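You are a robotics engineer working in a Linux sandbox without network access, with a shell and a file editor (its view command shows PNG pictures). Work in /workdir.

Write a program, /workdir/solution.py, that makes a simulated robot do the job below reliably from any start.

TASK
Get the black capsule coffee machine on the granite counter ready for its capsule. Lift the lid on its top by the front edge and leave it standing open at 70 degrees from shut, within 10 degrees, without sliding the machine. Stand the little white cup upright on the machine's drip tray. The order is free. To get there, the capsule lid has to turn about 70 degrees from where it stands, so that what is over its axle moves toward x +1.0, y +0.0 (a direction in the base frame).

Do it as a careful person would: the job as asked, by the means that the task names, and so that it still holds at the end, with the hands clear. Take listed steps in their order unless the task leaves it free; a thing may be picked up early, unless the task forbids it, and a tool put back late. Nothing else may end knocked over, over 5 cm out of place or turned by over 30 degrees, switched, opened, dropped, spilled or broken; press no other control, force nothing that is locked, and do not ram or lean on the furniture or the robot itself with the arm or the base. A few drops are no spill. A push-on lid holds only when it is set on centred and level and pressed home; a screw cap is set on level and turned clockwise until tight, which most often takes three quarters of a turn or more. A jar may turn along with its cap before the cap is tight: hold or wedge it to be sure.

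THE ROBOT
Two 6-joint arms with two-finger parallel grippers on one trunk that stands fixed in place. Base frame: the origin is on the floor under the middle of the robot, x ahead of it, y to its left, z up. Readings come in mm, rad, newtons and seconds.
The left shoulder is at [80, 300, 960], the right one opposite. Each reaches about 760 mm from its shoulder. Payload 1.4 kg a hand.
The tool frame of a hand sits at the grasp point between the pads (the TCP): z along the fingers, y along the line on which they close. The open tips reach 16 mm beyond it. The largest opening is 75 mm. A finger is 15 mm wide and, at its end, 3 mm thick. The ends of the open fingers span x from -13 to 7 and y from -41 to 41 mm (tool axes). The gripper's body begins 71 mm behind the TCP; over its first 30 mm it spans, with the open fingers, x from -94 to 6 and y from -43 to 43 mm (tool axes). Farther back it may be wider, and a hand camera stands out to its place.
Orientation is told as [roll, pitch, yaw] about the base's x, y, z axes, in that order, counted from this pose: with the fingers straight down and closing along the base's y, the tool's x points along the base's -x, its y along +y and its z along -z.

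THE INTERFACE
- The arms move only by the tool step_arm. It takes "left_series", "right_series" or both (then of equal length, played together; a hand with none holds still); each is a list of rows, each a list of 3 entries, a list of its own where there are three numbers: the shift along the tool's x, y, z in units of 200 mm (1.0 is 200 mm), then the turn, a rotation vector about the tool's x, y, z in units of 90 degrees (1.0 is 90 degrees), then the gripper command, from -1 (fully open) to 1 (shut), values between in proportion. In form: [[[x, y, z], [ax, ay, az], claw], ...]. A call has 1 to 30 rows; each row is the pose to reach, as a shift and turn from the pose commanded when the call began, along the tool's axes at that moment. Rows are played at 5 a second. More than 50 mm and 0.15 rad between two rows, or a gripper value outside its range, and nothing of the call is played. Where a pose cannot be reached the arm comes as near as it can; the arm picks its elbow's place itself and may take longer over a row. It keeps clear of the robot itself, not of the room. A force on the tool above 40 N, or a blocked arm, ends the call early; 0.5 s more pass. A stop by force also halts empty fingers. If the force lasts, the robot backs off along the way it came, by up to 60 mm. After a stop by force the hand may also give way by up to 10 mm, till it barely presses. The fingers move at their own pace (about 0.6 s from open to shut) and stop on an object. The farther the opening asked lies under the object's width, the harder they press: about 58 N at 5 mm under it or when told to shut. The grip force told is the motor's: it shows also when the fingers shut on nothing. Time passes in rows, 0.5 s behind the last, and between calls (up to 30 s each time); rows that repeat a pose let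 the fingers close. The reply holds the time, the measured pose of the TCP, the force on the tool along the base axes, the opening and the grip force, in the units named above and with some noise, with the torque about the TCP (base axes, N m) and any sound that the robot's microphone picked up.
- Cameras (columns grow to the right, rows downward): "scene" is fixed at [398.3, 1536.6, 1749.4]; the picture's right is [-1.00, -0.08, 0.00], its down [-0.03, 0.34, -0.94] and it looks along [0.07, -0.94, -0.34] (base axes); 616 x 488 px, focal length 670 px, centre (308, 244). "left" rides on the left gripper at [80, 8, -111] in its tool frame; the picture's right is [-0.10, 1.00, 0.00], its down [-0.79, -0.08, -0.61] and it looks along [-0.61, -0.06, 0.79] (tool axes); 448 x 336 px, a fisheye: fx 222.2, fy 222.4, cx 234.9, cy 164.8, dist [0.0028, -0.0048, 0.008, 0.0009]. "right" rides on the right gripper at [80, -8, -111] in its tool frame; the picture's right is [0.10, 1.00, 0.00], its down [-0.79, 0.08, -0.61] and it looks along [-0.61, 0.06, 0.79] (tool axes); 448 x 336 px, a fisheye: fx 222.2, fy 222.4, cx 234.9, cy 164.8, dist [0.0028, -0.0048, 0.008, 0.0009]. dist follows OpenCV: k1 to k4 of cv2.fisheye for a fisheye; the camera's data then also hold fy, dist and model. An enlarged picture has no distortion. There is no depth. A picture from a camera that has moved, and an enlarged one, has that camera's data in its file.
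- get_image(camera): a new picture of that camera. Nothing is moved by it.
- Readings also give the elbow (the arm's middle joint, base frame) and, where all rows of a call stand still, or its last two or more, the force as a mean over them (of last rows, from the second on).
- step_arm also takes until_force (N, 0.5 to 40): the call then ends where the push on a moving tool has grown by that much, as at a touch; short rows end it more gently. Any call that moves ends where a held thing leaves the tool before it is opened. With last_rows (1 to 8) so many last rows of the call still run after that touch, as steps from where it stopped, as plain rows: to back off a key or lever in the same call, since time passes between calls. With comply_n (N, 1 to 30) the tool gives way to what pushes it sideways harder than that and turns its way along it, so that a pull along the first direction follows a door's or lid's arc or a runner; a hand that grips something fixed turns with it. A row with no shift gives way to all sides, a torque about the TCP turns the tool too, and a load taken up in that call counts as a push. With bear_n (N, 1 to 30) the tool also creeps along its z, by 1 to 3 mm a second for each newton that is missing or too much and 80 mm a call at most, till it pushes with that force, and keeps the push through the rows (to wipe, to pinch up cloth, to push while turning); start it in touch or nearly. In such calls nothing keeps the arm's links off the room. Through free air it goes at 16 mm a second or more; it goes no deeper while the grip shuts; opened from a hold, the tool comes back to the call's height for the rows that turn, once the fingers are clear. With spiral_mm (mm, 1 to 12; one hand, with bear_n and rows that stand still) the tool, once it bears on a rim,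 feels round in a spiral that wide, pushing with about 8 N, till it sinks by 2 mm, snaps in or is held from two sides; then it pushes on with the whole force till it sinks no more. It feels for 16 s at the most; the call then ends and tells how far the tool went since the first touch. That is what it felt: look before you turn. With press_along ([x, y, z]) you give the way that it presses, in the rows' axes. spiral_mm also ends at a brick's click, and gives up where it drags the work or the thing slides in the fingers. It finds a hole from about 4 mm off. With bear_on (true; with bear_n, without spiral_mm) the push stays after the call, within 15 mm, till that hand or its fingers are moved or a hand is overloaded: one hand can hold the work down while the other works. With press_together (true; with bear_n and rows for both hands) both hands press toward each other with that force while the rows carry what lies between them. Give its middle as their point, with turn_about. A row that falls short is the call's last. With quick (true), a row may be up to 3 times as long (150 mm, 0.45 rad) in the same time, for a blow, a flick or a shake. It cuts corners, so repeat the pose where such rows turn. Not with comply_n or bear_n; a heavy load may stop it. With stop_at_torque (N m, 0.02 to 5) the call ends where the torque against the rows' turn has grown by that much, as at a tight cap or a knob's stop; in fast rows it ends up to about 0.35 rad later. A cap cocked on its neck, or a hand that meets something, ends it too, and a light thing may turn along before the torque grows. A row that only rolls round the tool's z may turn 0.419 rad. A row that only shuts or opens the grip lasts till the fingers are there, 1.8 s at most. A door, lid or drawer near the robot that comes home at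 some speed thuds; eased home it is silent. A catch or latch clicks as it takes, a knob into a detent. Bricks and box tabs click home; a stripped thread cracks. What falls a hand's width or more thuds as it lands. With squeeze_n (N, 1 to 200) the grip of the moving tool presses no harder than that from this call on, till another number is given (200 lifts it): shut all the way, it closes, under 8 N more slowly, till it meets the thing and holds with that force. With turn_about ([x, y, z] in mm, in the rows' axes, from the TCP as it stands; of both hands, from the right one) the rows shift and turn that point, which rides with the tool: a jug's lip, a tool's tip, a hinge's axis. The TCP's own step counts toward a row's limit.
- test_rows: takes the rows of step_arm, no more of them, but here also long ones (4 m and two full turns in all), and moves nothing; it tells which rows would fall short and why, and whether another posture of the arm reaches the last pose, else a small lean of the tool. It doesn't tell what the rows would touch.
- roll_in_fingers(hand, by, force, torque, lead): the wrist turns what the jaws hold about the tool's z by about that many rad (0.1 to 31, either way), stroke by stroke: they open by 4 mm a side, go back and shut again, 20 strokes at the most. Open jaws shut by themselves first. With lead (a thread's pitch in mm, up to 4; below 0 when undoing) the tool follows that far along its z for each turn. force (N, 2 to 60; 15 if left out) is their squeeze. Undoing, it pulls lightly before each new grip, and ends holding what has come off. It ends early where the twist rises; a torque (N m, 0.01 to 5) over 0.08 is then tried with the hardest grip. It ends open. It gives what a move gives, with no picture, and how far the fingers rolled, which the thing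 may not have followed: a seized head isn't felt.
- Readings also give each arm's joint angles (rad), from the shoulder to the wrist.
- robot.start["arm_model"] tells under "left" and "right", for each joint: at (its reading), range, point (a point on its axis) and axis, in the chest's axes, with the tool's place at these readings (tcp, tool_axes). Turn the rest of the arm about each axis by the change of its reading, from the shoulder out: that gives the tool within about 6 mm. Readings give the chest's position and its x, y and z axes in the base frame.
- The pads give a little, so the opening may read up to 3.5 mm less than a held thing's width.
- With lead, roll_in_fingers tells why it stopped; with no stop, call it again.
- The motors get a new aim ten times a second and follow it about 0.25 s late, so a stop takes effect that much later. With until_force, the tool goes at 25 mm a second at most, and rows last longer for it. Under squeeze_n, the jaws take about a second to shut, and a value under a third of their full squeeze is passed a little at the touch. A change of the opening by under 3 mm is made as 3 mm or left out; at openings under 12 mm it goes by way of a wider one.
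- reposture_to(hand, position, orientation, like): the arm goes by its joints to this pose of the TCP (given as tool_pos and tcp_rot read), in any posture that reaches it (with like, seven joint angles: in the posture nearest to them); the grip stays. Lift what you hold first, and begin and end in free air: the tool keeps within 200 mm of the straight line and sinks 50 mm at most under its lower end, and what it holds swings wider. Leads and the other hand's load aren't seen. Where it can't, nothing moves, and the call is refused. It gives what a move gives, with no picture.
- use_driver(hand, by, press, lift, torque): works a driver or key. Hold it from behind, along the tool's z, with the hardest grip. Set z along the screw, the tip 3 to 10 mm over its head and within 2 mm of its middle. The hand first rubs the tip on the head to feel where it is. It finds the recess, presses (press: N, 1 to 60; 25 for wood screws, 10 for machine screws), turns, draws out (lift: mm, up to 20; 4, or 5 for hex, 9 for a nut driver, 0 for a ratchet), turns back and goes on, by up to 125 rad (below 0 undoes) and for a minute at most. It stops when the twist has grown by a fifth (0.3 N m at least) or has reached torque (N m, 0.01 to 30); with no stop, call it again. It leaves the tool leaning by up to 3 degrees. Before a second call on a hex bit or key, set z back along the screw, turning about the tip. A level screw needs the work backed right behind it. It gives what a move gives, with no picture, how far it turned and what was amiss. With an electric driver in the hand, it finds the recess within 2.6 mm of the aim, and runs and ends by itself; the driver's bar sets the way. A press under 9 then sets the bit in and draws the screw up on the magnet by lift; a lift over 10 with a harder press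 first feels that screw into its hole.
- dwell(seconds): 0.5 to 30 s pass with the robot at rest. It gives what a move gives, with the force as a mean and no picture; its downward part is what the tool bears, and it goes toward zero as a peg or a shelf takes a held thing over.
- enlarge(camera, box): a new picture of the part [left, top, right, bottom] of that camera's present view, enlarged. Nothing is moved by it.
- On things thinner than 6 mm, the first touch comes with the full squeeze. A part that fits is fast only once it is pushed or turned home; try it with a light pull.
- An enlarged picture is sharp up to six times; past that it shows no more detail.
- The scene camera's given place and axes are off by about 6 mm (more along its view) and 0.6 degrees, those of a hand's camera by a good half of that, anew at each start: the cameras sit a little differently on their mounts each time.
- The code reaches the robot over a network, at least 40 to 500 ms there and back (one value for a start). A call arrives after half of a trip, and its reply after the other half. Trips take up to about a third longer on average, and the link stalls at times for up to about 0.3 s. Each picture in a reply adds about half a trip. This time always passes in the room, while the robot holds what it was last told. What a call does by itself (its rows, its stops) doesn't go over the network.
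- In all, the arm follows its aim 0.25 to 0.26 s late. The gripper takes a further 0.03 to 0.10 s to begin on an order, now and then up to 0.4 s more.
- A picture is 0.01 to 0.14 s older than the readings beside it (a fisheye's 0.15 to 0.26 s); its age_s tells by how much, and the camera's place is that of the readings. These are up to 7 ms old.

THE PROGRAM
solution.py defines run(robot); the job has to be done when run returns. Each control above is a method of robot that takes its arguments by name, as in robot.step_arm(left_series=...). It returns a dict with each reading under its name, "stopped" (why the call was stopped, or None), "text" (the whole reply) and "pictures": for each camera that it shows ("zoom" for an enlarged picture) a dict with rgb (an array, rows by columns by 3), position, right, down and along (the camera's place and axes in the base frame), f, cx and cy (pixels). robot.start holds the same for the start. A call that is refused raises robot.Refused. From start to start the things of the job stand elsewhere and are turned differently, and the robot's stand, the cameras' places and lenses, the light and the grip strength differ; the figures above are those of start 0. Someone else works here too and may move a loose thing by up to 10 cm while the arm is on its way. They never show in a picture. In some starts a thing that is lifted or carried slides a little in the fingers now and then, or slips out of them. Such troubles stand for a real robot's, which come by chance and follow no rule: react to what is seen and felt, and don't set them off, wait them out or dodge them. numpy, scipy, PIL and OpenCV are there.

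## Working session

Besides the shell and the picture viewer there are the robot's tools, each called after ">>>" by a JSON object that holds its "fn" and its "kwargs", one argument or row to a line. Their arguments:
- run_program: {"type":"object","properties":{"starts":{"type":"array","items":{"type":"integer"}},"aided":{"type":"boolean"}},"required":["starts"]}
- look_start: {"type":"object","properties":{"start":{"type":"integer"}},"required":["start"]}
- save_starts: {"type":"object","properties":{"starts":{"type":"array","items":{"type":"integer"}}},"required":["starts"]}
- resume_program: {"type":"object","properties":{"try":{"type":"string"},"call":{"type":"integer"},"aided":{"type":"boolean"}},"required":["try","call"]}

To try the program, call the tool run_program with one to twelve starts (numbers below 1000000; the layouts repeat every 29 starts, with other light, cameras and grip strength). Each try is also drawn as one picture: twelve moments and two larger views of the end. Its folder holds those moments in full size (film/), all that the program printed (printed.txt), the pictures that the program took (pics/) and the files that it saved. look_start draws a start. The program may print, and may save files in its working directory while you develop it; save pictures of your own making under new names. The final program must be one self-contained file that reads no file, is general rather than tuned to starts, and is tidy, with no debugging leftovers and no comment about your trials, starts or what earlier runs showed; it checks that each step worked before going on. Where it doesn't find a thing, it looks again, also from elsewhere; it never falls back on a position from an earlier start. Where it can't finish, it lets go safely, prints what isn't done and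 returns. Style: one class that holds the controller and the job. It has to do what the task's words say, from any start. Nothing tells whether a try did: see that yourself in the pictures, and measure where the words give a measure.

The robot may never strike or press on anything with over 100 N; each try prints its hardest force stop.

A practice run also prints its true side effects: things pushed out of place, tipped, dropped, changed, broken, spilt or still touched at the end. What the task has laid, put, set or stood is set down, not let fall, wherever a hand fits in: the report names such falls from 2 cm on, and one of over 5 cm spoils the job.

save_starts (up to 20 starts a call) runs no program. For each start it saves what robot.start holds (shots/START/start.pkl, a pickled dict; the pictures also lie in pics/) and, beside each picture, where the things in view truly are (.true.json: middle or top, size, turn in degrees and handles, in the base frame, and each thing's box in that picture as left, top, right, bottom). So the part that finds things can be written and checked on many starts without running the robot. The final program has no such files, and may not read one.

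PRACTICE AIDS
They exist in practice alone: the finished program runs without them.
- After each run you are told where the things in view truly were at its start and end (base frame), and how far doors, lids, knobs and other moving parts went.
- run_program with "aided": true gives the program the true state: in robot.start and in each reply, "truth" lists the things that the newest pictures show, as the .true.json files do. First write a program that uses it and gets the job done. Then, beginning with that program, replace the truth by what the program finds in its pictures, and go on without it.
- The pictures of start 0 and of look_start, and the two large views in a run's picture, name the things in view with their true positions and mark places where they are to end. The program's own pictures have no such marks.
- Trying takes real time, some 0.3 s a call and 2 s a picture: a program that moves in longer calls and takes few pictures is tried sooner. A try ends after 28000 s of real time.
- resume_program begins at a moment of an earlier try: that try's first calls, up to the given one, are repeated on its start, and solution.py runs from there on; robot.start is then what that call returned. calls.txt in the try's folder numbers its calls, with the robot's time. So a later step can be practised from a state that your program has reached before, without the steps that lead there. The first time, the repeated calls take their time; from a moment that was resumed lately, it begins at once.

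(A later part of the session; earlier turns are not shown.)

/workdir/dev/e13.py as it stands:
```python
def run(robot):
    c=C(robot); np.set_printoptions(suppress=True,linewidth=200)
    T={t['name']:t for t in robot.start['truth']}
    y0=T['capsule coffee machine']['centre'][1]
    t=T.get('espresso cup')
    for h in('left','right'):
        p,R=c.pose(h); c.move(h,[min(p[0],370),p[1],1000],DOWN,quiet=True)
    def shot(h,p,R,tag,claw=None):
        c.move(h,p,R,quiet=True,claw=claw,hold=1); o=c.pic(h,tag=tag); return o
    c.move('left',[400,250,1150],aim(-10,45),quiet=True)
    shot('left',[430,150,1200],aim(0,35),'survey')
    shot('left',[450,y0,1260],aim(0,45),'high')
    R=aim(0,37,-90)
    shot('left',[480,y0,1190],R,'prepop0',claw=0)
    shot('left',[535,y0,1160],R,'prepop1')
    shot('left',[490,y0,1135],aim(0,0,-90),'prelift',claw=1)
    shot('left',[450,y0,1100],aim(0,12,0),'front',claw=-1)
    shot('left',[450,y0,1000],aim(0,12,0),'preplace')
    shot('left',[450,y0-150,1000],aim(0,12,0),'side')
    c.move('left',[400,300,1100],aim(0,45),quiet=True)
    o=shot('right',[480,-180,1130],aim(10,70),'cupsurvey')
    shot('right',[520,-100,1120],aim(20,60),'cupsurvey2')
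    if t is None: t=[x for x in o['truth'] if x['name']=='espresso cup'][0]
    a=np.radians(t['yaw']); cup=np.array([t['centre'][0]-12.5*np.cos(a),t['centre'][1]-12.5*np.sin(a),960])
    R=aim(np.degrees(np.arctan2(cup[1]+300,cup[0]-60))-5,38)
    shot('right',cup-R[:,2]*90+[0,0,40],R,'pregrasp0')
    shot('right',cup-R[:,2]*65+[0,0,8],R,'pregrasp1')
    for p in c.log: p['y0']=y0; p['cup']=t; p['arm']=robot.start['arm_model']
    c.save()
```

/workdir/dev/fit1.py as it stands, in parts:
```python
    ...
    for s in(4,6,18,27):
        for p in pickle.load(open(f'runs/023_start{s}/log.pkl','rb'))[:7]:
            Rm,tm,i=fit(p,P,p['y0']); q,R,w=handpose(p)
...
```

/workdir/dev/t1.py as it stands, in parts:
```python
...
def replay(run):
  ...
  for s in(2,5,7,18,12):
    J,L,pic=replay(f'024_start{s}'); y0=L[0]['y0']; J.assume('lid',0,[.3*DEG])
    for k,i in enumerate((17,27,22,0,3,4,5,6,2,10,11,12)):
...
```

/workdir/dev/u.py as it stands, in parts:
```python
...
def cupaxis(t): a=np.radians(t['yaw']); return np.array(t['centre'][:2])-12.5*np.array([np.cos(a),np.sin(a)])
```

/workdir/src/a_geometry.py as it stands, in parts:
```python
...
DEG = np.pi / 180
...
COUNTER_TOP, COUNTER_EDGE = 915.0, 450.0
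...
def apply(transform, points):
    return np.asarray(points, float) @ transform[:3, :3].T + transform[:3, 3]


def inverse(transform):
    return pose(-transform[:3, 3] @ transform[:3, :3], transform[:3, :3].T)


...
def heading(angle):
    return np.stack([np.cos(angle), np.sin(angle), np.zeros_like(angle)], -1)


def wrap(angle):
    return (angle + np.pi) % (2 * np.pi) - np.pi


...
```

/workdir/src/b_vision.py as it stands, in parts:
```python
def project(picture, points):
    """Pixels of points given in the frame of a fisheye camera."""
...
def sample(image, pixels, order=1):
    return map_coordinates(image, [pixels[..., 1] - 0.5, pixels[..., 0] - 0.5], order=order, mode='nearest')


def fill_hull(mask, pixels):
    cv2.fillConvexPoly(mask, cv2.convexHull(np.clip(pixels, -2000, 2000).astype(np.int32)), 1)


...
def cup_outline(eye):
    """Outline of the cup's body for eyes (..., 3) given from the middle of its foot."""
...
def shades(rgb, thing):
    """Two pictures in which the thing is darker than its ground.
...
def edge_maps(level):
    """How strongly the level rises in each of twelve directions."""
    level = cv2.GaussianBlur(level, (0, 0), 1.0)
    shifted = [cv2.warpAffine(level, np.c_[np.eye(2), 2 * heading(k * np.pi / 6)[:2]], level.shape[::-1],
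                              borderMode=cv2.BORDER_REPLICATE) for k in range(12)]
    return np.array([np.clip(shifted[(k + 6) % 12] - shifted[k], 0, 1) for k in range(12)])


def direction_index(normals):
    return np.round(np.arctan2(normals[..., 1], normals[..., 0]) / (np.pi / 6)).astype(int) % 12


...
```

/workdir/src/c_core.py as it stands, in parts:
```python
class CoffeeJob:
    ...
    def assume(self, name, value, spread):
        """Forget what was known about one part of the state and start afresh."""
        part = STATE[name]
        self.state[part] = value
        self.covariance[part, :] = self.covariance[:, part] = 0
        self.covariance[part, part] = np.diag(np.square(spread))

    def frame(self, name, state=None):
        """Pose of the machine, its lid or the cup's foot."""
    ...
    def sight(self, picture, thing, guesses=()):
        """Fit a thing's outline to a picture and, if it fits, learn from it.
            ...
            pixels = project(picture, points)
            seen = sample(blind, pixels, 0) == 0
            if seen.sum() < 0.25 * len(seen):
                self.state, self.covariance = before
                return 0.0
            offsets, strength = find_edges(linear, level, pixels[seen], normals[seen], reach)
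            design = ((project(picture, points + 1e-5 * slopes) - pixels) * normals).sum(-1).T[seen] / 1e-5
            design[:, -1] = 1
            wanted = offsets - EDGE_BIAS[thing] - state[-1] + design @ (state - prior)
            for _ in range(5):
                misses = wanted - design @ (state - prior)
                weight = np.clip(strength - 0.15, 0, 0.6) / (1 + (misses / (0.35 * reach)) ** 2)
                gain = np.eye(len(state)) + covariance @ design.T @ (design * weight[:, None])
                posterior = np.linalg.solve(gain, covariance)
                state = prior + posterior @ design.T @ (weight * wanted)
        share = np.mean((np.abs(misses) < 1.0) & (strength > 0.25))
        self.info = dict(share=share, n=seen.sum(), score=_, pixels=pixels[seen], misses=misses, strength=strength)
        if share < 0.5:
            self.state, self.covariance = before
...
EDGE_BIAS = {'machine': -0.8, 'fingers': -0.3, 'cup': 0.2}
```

```bash
cd /workdir
cat >> src/b_vision.py <<'E'


def paleness(rgb, cup_pixels, ground_pixels):
    """For each pixel, from -1 (coloured like the cup's ground, or dark) to 1 (like the cup)."""
    colour = np.log(cv2.GaussianBlur(rgb.astype(np.float32), (0, 0), 0.8) + 10)
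    tint, blue = colour[:, :, 2] - colour[:, :, 0], colour[:, :, 2]
    cup_tint, cup_blue = (np.median(sample(layer, cup_pixels)) for layer in (tint, blue))
    ground_tint = min(np.median(sample(tint, ground_pixels)), cup_tint - 0.2)
    pale = 1 - 2 * (cup_tint - tint) / (cup_tint - ground_tint)
    return np.clip(np.minimum(1.5 * pale, 5 * (blue - cup_blue + 0.75)), -1, 1)
E
python3 - <<'E'
s=open('/workdir/src/c_core.py').read()
s=s.replace('''

EDGE_BIAS''','''
    def cup_guesses(self, picture, around=None):
        """The likeliest places of a standing cup in a picture, at the present cup_level."""
        low, high = ([COUNTER_EDGE + 10, -450], [800, 450]) if around is None else (around - 60, around + 60)
        places = np.mgrid[low[0]:high[0]:4, low[1]:high[1]:4].reshape(2, -1).T
        feet = np.c_[places, np.full(len(places), self.frame('cup')[2, 3])]
        to_camera = self.to_camera(picture, 'machine', self.state) @ inverse(self.frame('machine'))
        points, normals = cup_outline(inverse(to_camera)[:3, 3] - feet)
        pixels = project(picture, apply(to_camera, points + feet[:, None]))
        outward = project(picture, apply(to_camera, points + normals + feet[:, None])) - pixels
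        blind = self.blind(picture, 'cup')
        maps = np.array([cv2.GaussianBlur(cv2.dilate(layer, np.ones((3, 3), np.uint8)), (0, 0), 1.2)
                         for layer in edge_maps(shades(picture['rgb'], 'cup')[1])]) * (blind == 0)
        columns, rows = np.moveaxis(np.clip(pixels, 0, np.array(blind.shape[::-1]) - 1).astype(int), -1, 0)
        scores = maps[direction_index(outward), rows, columns].mean(1)
        guesses = []
        for _ in range(3):
            best = scores.argmax()
            guesses.append((places[best], scores[best]))
            scores[np.linalg.norm(places - places[best], axis=1) < 30] = 0
        return guesses

    def vote_on_handle(self, picture):
        """Add the picture's evidence for each bearing of the handle."""
        to_camera = self.to_camera(picture, 'cup', self.state)
        points, normals = cup_outline(inverse(to_camera)[:3, 3])
        inside, edge, outside = (project(picture, apply(to_camera, points + k * normals)) for k in (-5, 2, 8))
        hidden = self.blind(picture, 'cup')
        fill_hull(hidden, edge)
        pale = paleness(picture['rgb'], inside[15:], outside)
        bearings, arc = heading(np.arange(72) * 5 * DEG)[:, None], np.linspace(-2.1, 2.1, 15)[:, None]

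        def ring(radius):
            spots = bearings * (39 + radius * np.cos(arc)) + [0, 0, 1] * (33.5 + radius * np.sin(arc))
            spots = project(picture, apply(to_camera, spots))
            return sample(pale, spots), sample(hidden, spots, 0) == 0

        (handle, seen), (beyond, _) = ring(15), ring(23)
        self.handle_votes += (seen * (handle - 0.5 * np.maximum(beyond, 0))).sum(1)


EDGE_BIAS''')
open('/workdir/src/c_core.py','w').write(s)
E
cat > dev/t2.py <<'E'
from t1 import *
import json,glob
from u import cupaxis,mont
ims=[]
for s in(2,5,7,18,12):
    J,L,pic=replay(f'024_start{s}'); y0=L[0]['y0']; J.assume('lid',0,[.3*DEG])
    T=[t for p in L for t in p['truth'] if t['name']=='espresso cup'][0]; ax=cupaxis(T)
    for k,i in enumerate((17,27,28,18,20,25,26,29,0,2,9,10,11,12)):
        p=pic(i); t=time.time(); h=p['hand']
        r=J.sight(p,'machine',[('machine',[510,y,915,0],[25,25,2,6*DEG]) for y in range(-50,351,50)] if k==0 else ())
        G=J.cup_guesses(p); keep=J.state.copy(),J.covariance.copy(); r=J.sight(p,'cup',[('cup',G[0][0],[5,5])])
        rel=(inverse(J.frame('machine'))@J.frame('cup'))[:2,3]+[505,y0]-ax; J.handle_votes[:]=0; ht=''
        if r:
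            J.vote_on_handle(p); v=J.handle_votes; ht='handle err %d vote %.1f second %.1f'%(wrap((v.argmax()*5-T['yaw'])*DEG)/DEG,v.max(),v[np.abs(wrap((np.arange(72)-v.argmax())*5*DEG))>.5].max())
        print(s,h[0],i,[round(float(g[1]),2) for g in G],round(J.info['share'],2),J.info['n'],rel if r else G[0][0]-ax,round(J.state[49],2),ht,round(time.time()-t,1),(J.info['misses'][[slice(0,15),slice(15,30),slice(30,48)][0]].mean().round(1),J.info['misses'][15:30].mean().round(1),J.info['misses'][30:].mean().round(1)) if r and J.info['n']==48 else '')
        J.state,J.covariance=keep
E
cd dev; python3 t2.py | sed 's/np.float64//g'
```

```text
2 r 17 [0.87, 0.67, 0.67] 0.85 48 [0.1 0.4] 0.17 handle err 0 vote 8.0 second 0.0 2.2 ((0.2), (-0.2), (0.1))
2 r 27 [0.86, 0.69, 0.6] 0.81 48 [-1.9  0.2] 0.12 handle err -4 vote 10.5 second 0.0 0.7 ((0.2), (0.9), (-0.3))
2 r 28 [0.66, 0.64, 0.64] 0.42 48 [190.  546.4] 0.15  0.7 
2 r 18 [0.69, 0.69, 0.68] 0.58 48 [150.8 494.1] -0.04 handle err 150 vote 0.0 second 0.0 0.7 ((0.3), (0.7), (-0.4))
2 r 20 [0.69, 0.64, 0.58] 0.48 48 [274.  230.4] 0.09  0.7 
2 r 25 [0.94, 0.65, 0.53] 0.94 48 [ 2.9 -0.5] 0.18 handle err -4 vote 11.8 second 0.1 0.7 ((0.1), (0.1), (-0.5))
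2 r 26 [0.72, 0.68, 0.63] 0.33 48 [ 34.  290.4] 0.16  0.7 
2 r 29 [0.87, 0.68, 0.67] 0.85 48 [ 2.5 -0.4] 0.21 handle err 0 vote 8.0 second 0.0 0.7 ((0.2), (0.0), (0.2))
2 l 0 [0.58, 0.57, 0.55] 0.29 48 [218.  122.4] 0.07  0.7 
2 l 2 [0.65, 0.61, 0.57] 0.74 47 [ 2.6 -3.6] 0.06 handle err -4 vote 4.0 second 2.9 0.7 
2 l 9 [0.63, 0.63, 0.62] 0.27 48 [130.  394.4] -0.09  0.7 
2 l 10 [0.69, 0.6, 0.52] 0.35 48 [ 98.  382.4] -0.03  0.7 
2 l 11 [0.67, 0.62, 0.58] 0.54 48 [ 5.4 -4.5] 0.16 handle err -19 vote 8.4 second 0.5 0.7 ((0.5), (-0.2), (0.8))
2 l 12 [0.78, 0.69, 0.67] 0.81 48 [-0.2  1. ] 0.05 handle err -14 vote 9.2 second 3.9 0.7 ((0.6), (-0.0), (-0.1))
5 r 17 [0.94, 0.65, 0.64] 0.94 48 [-1.  -0.8] 0.08 handle err -8 vote 12.0 second 0.0 2.0 ((0.4), (0.3), (-0.3))
5 r 27 [0.91, 0.67, 0.58] 0.81 48 [-0.3 -1. ] 0.01 handle err -3 vote 11.9 second 1.7 0.8 ((1.0), (0.2), (-0.3))
5 r 28 [0.68, 0.62, 0.61] 0.35 48 [244.7 220.5] -0.05  0.7 
5 r 18 [0.7, 0.67, 0.62] 0.31 48 [ -7.3 280.5] -0.1  0.7 
5 r 20 [0.65, 0.61, 0.6] 0.44 48 [244.7 232.5] -0.16  0.8 
5 r 25 [0.84, 0.58, 0.46] 0.77 48 [-0.1 -0.3] 0.05 handle err -3 vote 10.6 second 4.5 0.7 ((1.2), (0.1), (-0.3))
5 r 26 [0.74, 0.68, 0.68] 0.54 48 [218.7 620.6] 0.01 handle err 96 vote 2.6 second 0.0 0.7 ((-0.3), (-0.4), (-0.4))
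5 r 29 [0.93, 0.63, 0.62] 0.88 48 [ 0.3 -0.7] 0.04 handle err 2 vote 12.1 second 0.0 0.7 ((0.6), (0.2), (-0.3))
5 l 0 [0.6, 0.6, 0.54] 0.29 48 [184.7 116.5] 0.05  0.8 
5 l 2 [0.77, 0.63, 0.62] 0.81 48 [ 0.2 -0.1] 0.02 handle err -178 vote 0.0 second 0.0 0.7 ((0.3), (0.1), (0.1))
5 l 9 [0.64, 0.64, 0.64] 0.33 48 [140.7 204.5] -0.03  0.7 
5 l 10 [0.67, 0.66, 0.61] 0.33 48 [ 56.7 360.5] 0.03  0.8 
5 l 11 [0.64, 0.6, 0.58] 0.38 48 [12.7 -7.5] 0.06  0.8 
5 l 12 [0.81, 0.69, 0.68] 0.75 48 [ 1.1 -0.8] 0.11 handle err -3 vote 8.8 second 0.0 0.8 ((0.9), (-0.0), (-0.3))
7 r 17 [0.95, 0.75, 0.59] 0.96 48 [-0.9  1.2] 0.11 handle err -6 vote 11.0 second 0.4 2.1 ((0.3), (0.1), (-0.4))
7 r 27 [0.9, 0.66, 0.65] 0.81 48 [-0.9  0.1] 0.13 handle err -1 vote 5.0 second 0.0 0.7 ((0.6), (0.1), (-0.4))
7 r 28 [0.65, 0.63, 0.63] 0.33 48 [164.1 438.5] 0.03  0.7 
7 r 18 [0.7, 0.67, 0.65] 0.35 48 [176.1 514.5] 0.04  0.7 
7 r 20 [0.71, 0.64, 0.56] 0.38 48 [ 36.1 286.5] 0.02  0.7 
7 r 25 [0.89, 0.68, 0.62] 0.94 48 [ 2.3 -0.1] 0.06 handle err -1 vote 2.0 second 0.3 0.7 ((0.6), (0.1), (-0.2))
7 r 26 [0.72, 0.62, 0.62] 0.46 48 [ 32.1 266.5] 0.16  0.8 
7 r 29 [0.93, 0.74, 0.6] 0.96 48 [ 0.8 -0.4] 0.1 handle err -1 vote 10.8 second 0.1 0.7 ((0.4), (0.1), (-0.2))
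7 l 0 [0.58, 0.54, 0.53] 0.4 48 [196.1 122.5] -0.04  0.7 
7 l 2 [0.57, 0.57, 0.56] 0.38 48 [232.1 454.5] -0.15  0.7 
7 l 9 [0.64, 0.62, 0.59] 0.52 48 [147.4 377.8] -0.11 handle err 42 vote 0.0 second 0.0 0.7 ((-0.8), (-0.3), (-0.3))
7 l 10 [0.64, 0.6, 0.52] 0.31 48 [ 96.1 350.5] -0.09  0.7 
7 l 11 [0.71, 0.64, 0.63] 0.6 48 [ 6.2 -5.5] 0.1 handle err 42 vote 0.0 second 0.0 0.7 ((0.3), (0.9), (-0.4))
7 l 12 [0.71, 0.64, 0.63] 0.66 44 [ 3.2 -2.2] -0.05 handle err 42 vote 0.0 second 0.0 0.7 
18 r 17 [0.91, 0.62, 0.62] 0.88 48 [0.5 0.6] 0.14 handle err -121 vote 1.9 second 0.0 2.1 ((0.6), (0.4), (-0.5))
18 r 27 [0.95, 0.69, 0.62] 0.9 48 [ 0.  -0.5] 0.12 handle err 178 vote 0.0 second 0.0 0.7 ((0.6), (0.3), (-0.4))
18 r 28 [0.63, 0.6, 0.59] 0.42 48 [134.5 462.6] 0.05  0.7 
18 r 18 [0.68, 0.66, 0.59] 0.23 48 [ 10.5 322.6] 0.02  0.7 
18 r 20 [0.72, 0.64, 0.56] 0.52 48 [262.5 269.9] 0.01 handle err 148 vote 5.4 second 0.0 0.7 ((0.5), (-0.1), (-0.2))
18 r 25 [0.91, 0.64, 0.59] 0.88 48 [ 1.4 -0.2] 0.19 handle err 3 vote 6.7 second 0.0 0.7 ((-0.1), (0.0), (-0.2))
18 r 26 [0.7, 0.7, 0.65] 0.42 48 [  6.5 318.6] 0.12  0.7 
18 r 29 [0.91, 0.63, 0.59] 0.92 48 [ 1.4 -0.1] 0.15 handle err -121 vote 0.9 second 0.0 0.7 ((0.0), (0.5), (-0.4))
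18 l 0 [0.59, 0.58, 0.57] 0.27 48 [198.5 146.6] 0.14  0.7 
18 l 2 [0.63, 0.59, 0.57] 0.65 48 [ 0.8 -1.7] 0.14 handle err 3 vote 10.1 second 5.4 0.7 ((0.5), (-0.1), (0.0))
18 l 9 [0.69, 0.67, 0.59] 0.42 48 [242.5 242.6] 0.07  0.7 
18 l 10 [0.71, 0.66, 0.61] 0.35 48 [ 82.5 414.6] -0.21  0.7 
18 l 11 [0.63, 0.6, 0.6] 0.25 48 [102.5 414.6] 0.15  0.7 
18 l 12 [0.75, 0.66, 0.64] 0.38 48 [238.5 246.6] 0.14  0.7 
12 r 17 [0.9, 0.62, 0.6] 0.94 48 [-0.7  0.4] 0.08 handle err 4 vote 10.0 second 0.3 2.1 ((0.8), (0.2), (-0.4))
12 r 27 [0.85, 0.63, 0.6] 0.75 48 [-2.4  1.4] 0.03 handle err 4 vote 12.7 second 0.0 0.7 ((0.4), (0.2), (-0.2))
12 r 28 [0.6, 0.59, 0.58] 0.42 48 [136.8 428.3] -0.01  0.7 
12 r 18 [0.69, 0.64, 0.62] 0.33 48 [ 24.8 292.3] -0.08  0.7 
12 r 20 [0.66, 0.61, 0.59] 0.52 48 [280.9 244. ] -0.09 handle err -125 vote 0.7 second 0.0 0.7 ((0.9), (0.2), (0.1))
12 r 25 [0.89, 0.61, 0.56] 0.92 48 [2.4 0.5] 0.07 handle err 4 vote 10.9 second 0.3 0.7 ((0.1), (0.0), (-0.3))
12 r 26 [0.8, 0.69, 0.68] 0.58 48 [249.5 638.6] 0.04 handle err -90 vote 2.7 second 0.1 0.7 ((-0.2), (-0.5), (-0.8))
12 r 29 [0.91, 0.63, 0.63] 0.92 48 [0.6 0.7] 0.1 handle err 4 vote 9.5 second 0.2 0.7 ((0.6), (0.2), (-0.2))
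12 l 0 [0.65, 0.59, 0.57] 0.44 48 [  0.8 -15.7] 0.03  0.8 
12 l 2 [0.65, 0.58, 0.56] 0.57 42 [ 1.7 -3.6] -0.09 handle err -114 vote 1.0 second 0.0 0.7 
12 l 9 [0.65, 0.62, 0.6] 0.27 48 [132.8 400.3] -0.14  0.7 
12 l 10 [0.66, 0.6, 0.57] 0.31 48 [ 92.8 376.3] 0.0  0.8 
12 l 11 [0.62, 0.58, 0.56] 0.5 48 [ 30.5 -26.7] -0.0 handle err -24 vote 1.9 second 0.0 0.8 ((0.8), (1.0), (-0.4))
12 l 12 [0.75, 0.68, 0.67] 0.6 48 [-1.   2.4] -0.02 handle err 0 vote 6.6 second 0.0 0.8 ((0.8), (0.1), (-0.4))
```

```bash
cd /workdir; cat > dev/t3.py <<'E'
from t1 import *
from u import cupaxis,mont
np.set_printoptions(precision=2)
for run,idx in [(f'024_start{s}',(17,27,25,0,2,12,11)) for s in(2,5,7,18,12)]+[(f'023_start{s}',(0,1,2,7,8,10,11)) for s in(4,6,18)]:
    J,L,pic=replay(run); y0=L[0]['y0']; J.assume('lid',0,[.3*DEG])
    T=[t for p in L for t in p['truth'] if t['name']=='espresso cup'][0]; ax=cupaxis(T)
    J.assume('machine',[505,y0,915,0],[1,1,1,.002])
    for k,i in enumerate(idx):
        p=pic(i); h=p['hand']; r=J.sight(p,'machine'); J.assume('cup',ax,[1,1])
        if not r: continue
        tc=J.to_camera(p,'cup',J.state); pts,n=cup_outline(inverse(tc)[:3,3]); bl=J.blind(p,'cup')
        wall=project(p,apply(tc,(pts+-7*n)[15:])); ok=sample(bl,wall,0)==0
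        g=np.mgrid[470:750:10,-350:350:10].reshape(2,-1).T; g=project(p,apply(tc@inverse(J.frame('cup')),np.c_[g,0*g[:,0]+915])); g=g[sample(bl,g,0)==0]
        if ok.mean()<.7: continue
        c=np.log(cv2.GaussianBlur(p['rgb'].astype(np.float32),(0,0),.8)+10); tint=c[...,2]-c[...,0]; blue=c[...,2]
        gt,gb=np.median(sample(tint,g)),np.median(sample(blue,g))
        print(run,h[0],i,'granite %.2f %.2f'%(gt,gb),np.percentile(sample(tint,g),[90,97])-gt,np.percentile(sample(blue,g),[90,97])-gb,'cup tint',np.percentile(sample(tint,wall[ok]),[10,50])-gt,'blue',np.percentile(sample(blue,wall[ok]),[10,50])-gb)
E
cd dev; python3 t3.py
```

```text
024_start2 r 17 granite -0.47 4.70 [0.29 0.44] [0.37 0.75] cup tint [0.41 0.45] blue [0.59 0.72]
024_start2 r 27 granite -0.47 4.64 [0.33 0.46] [0.46 0.76] cup tint [0.38 0.45] blue [0.61 0.67]
024_start2 r 25 granite -0.52 4.55 [0.33 0.5 ] [0.32 0.8 ] cup tint [0.29 0.42] blue [0.41 0.63]
024_start2 l 0 granite -0.56 4.59 [0.36 0.46] [0.38 0.68] cup tint [-0.13  0.33] blue [-0.27  0.4 ]
024_start2 l 2 granite -0.54 4.49 [0.37 0.46] [0.45 0.7 ] cup tint [-0.09  0.36] blue [-0.24  0.43]
024_start2 l 12 granite -0.50 4.67 [0.36 0.45] [0.56 0.74] cup tint [0.   0.39] blue [0.03 0.53]
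024_start2 l 11 granite -0.42 4.67 [0.35 0.4 ] [0.59 0.7 ] cup tint [-0.12  0.3 ] blue [-0.15  0.47]
024_start5 r 17 granite -0.54 4.52 [0.33 0.47] [0.38 0.77] cup tint [0.38 0.49] blue [0.54 0.73]
024_start5 r 27 granite -0.53 4.63 [0.38 0.48] [0.49 0.8 ] cup tint [0.26 0.45] blue [0.33 0.66]
024_start5 r 25 granite -0.59 4.50 [0.37 0.5 ] [0.31 0.8 ] cup tint [0.24 0.41] blue [0.35 0.64]
024_start5 l 0 granite -0.59 4.57 [0.36 0.49] [0.32 0.7 ] cup tint [-0.08  0.32] blue [-0.11  0.42]
024_start5 l 2 granite -0.56 4.53 [0.37 0.46] [0.47 0.69] cup tint [-0.1   0.32] blue [-0.1   0.47]
024_start5 l 12 granite -0.49 4.69 [0.33 0.44] [0.51 0.73] cup tint [0.04 0.33] blue [0.11 0.5 ]
024_start5 l 11 granite -0.42 4.66 [0.35 0.4 ] [0.55 0.7 ] cup tint [-0.03  0.29] blue [0.05 0.45]
024_start7 r 17 granite -0.46 4.60 [0.3  0.41] [0.35 0.78] cup tint [0.35 0.42] blue [0.71 0.79]
024_start7 r 27 granite -0.46 4.62 [0.33 0.42] [0.39 0.8 ] cup tint [0.35 0.42] blue [0.65 0.78]
024_start7 r 25 granite -0.49 4.65 [0.27 0.43] [0.26 0.68] cup tint [0.26 0.36] blue [0.45 0.67]
024_start7 l 0 granite -0.47 4.70 [0.34 0.37] [0.52 0.62] cup tint [-0.09  0.25] blue [-0.31  0.26]
024_start7 l 2 granite -0.48 4.63 [0.31 0.38] [0.49 0.56] cup tint [-0.11  0.19] blue [-0.39  0.23]
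024_start7 l 12 granite -0.42 4.72 [0.3  0.35] [0.5 0.6] cup tint [-0.02  0.29] blue [0.03 0.48]
024_start7 l 11 granite -0.34 4.80 [0.29 0.31] [0.58 0.62] cup tint [-0.1   0.22] blue [-0.06  0.41]
024_start18 r 17 granite -0.44 4.85 [0.27 0.41] [0.35 0.67] cup tint [0.35 0.42] blue [0.52 0.68]
024_start18 r 27 granite -0.43 4.78 [0.3  0.39] [0.43 0.66] cup tint [0.26 0.33] blue [0.38 0.55]
024_start18 r 25 granite -0.47 4.80 [0.27 0.41] [0.3  0.64] cup tint [0.21 0.34] blue [0.29 0.5 ]
024_start18 l 0 granite -0.44 4.70 [0.3  0.38] [0.39 0.63] cup tint [-0.05  0.26] blue [-0.09  0.38]
024_start18 l 2 granite -0.42 4.67 [0.3  0.36] [0.41 0.62] cup tint [-0.07  0.28] blue [-0.14  0.38]
024_start18 l 12 granite -0.38 4.77 [0.31 0.34] [0.58 0.64] cup tint [-0.03  0.22] blue [0.05 0.4 ]
024_start18 l 11 granite -0.30 4.77 [0.29 0.31] [0.56 0.72] cup tint [-0.16  0.09] blue [-0.13  0.22]
024_start12 r 17 granite -0.40 4.69 [0.29 0.44] [0.37 0.71] cup tint [0.41 0.47] blue [0.59 0.72]
024_start12 r 27 granite -0.38 4.70 [0.33 0.44] [0.46 0.74] cup tint [0.35 0.43] blue [0.54 0.66]
024_start12 r 25 granite -0.46 4.65 [0.3  0.48] [0.34 0.76] cup tint [0.33 0.45] blue [0.41 0.66]
024_start12 l 0 granite -0.56 4.52 [0.34 0.47] [0.36 0.67] cup tint [0.08 0.37] blue [0.1  0.48]
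024_start12 l 2 granite -0.54 4.48 [0.35 0.45] [0.37 0.68] cup tint [0.13 0.43] blue [0.21 0.65]
024_start12 l 12 granite -0.47 4.65 [0.33 0.43] [0.51 0.72] cup tint [0.09 0.39] blue [0.03 0.59]
024_start12 l 11 granite -0.38 4.66 [0.32 0.37] [0.57 0.69] cup tint [0.02 0.33] blue [-0.2   0.54]
023_start18 l 0 granite -0.43 4.68 [0.29 0.38] [0.53 0.71] cup tint [0.02 0.26] blue [0.15 0.39]
```

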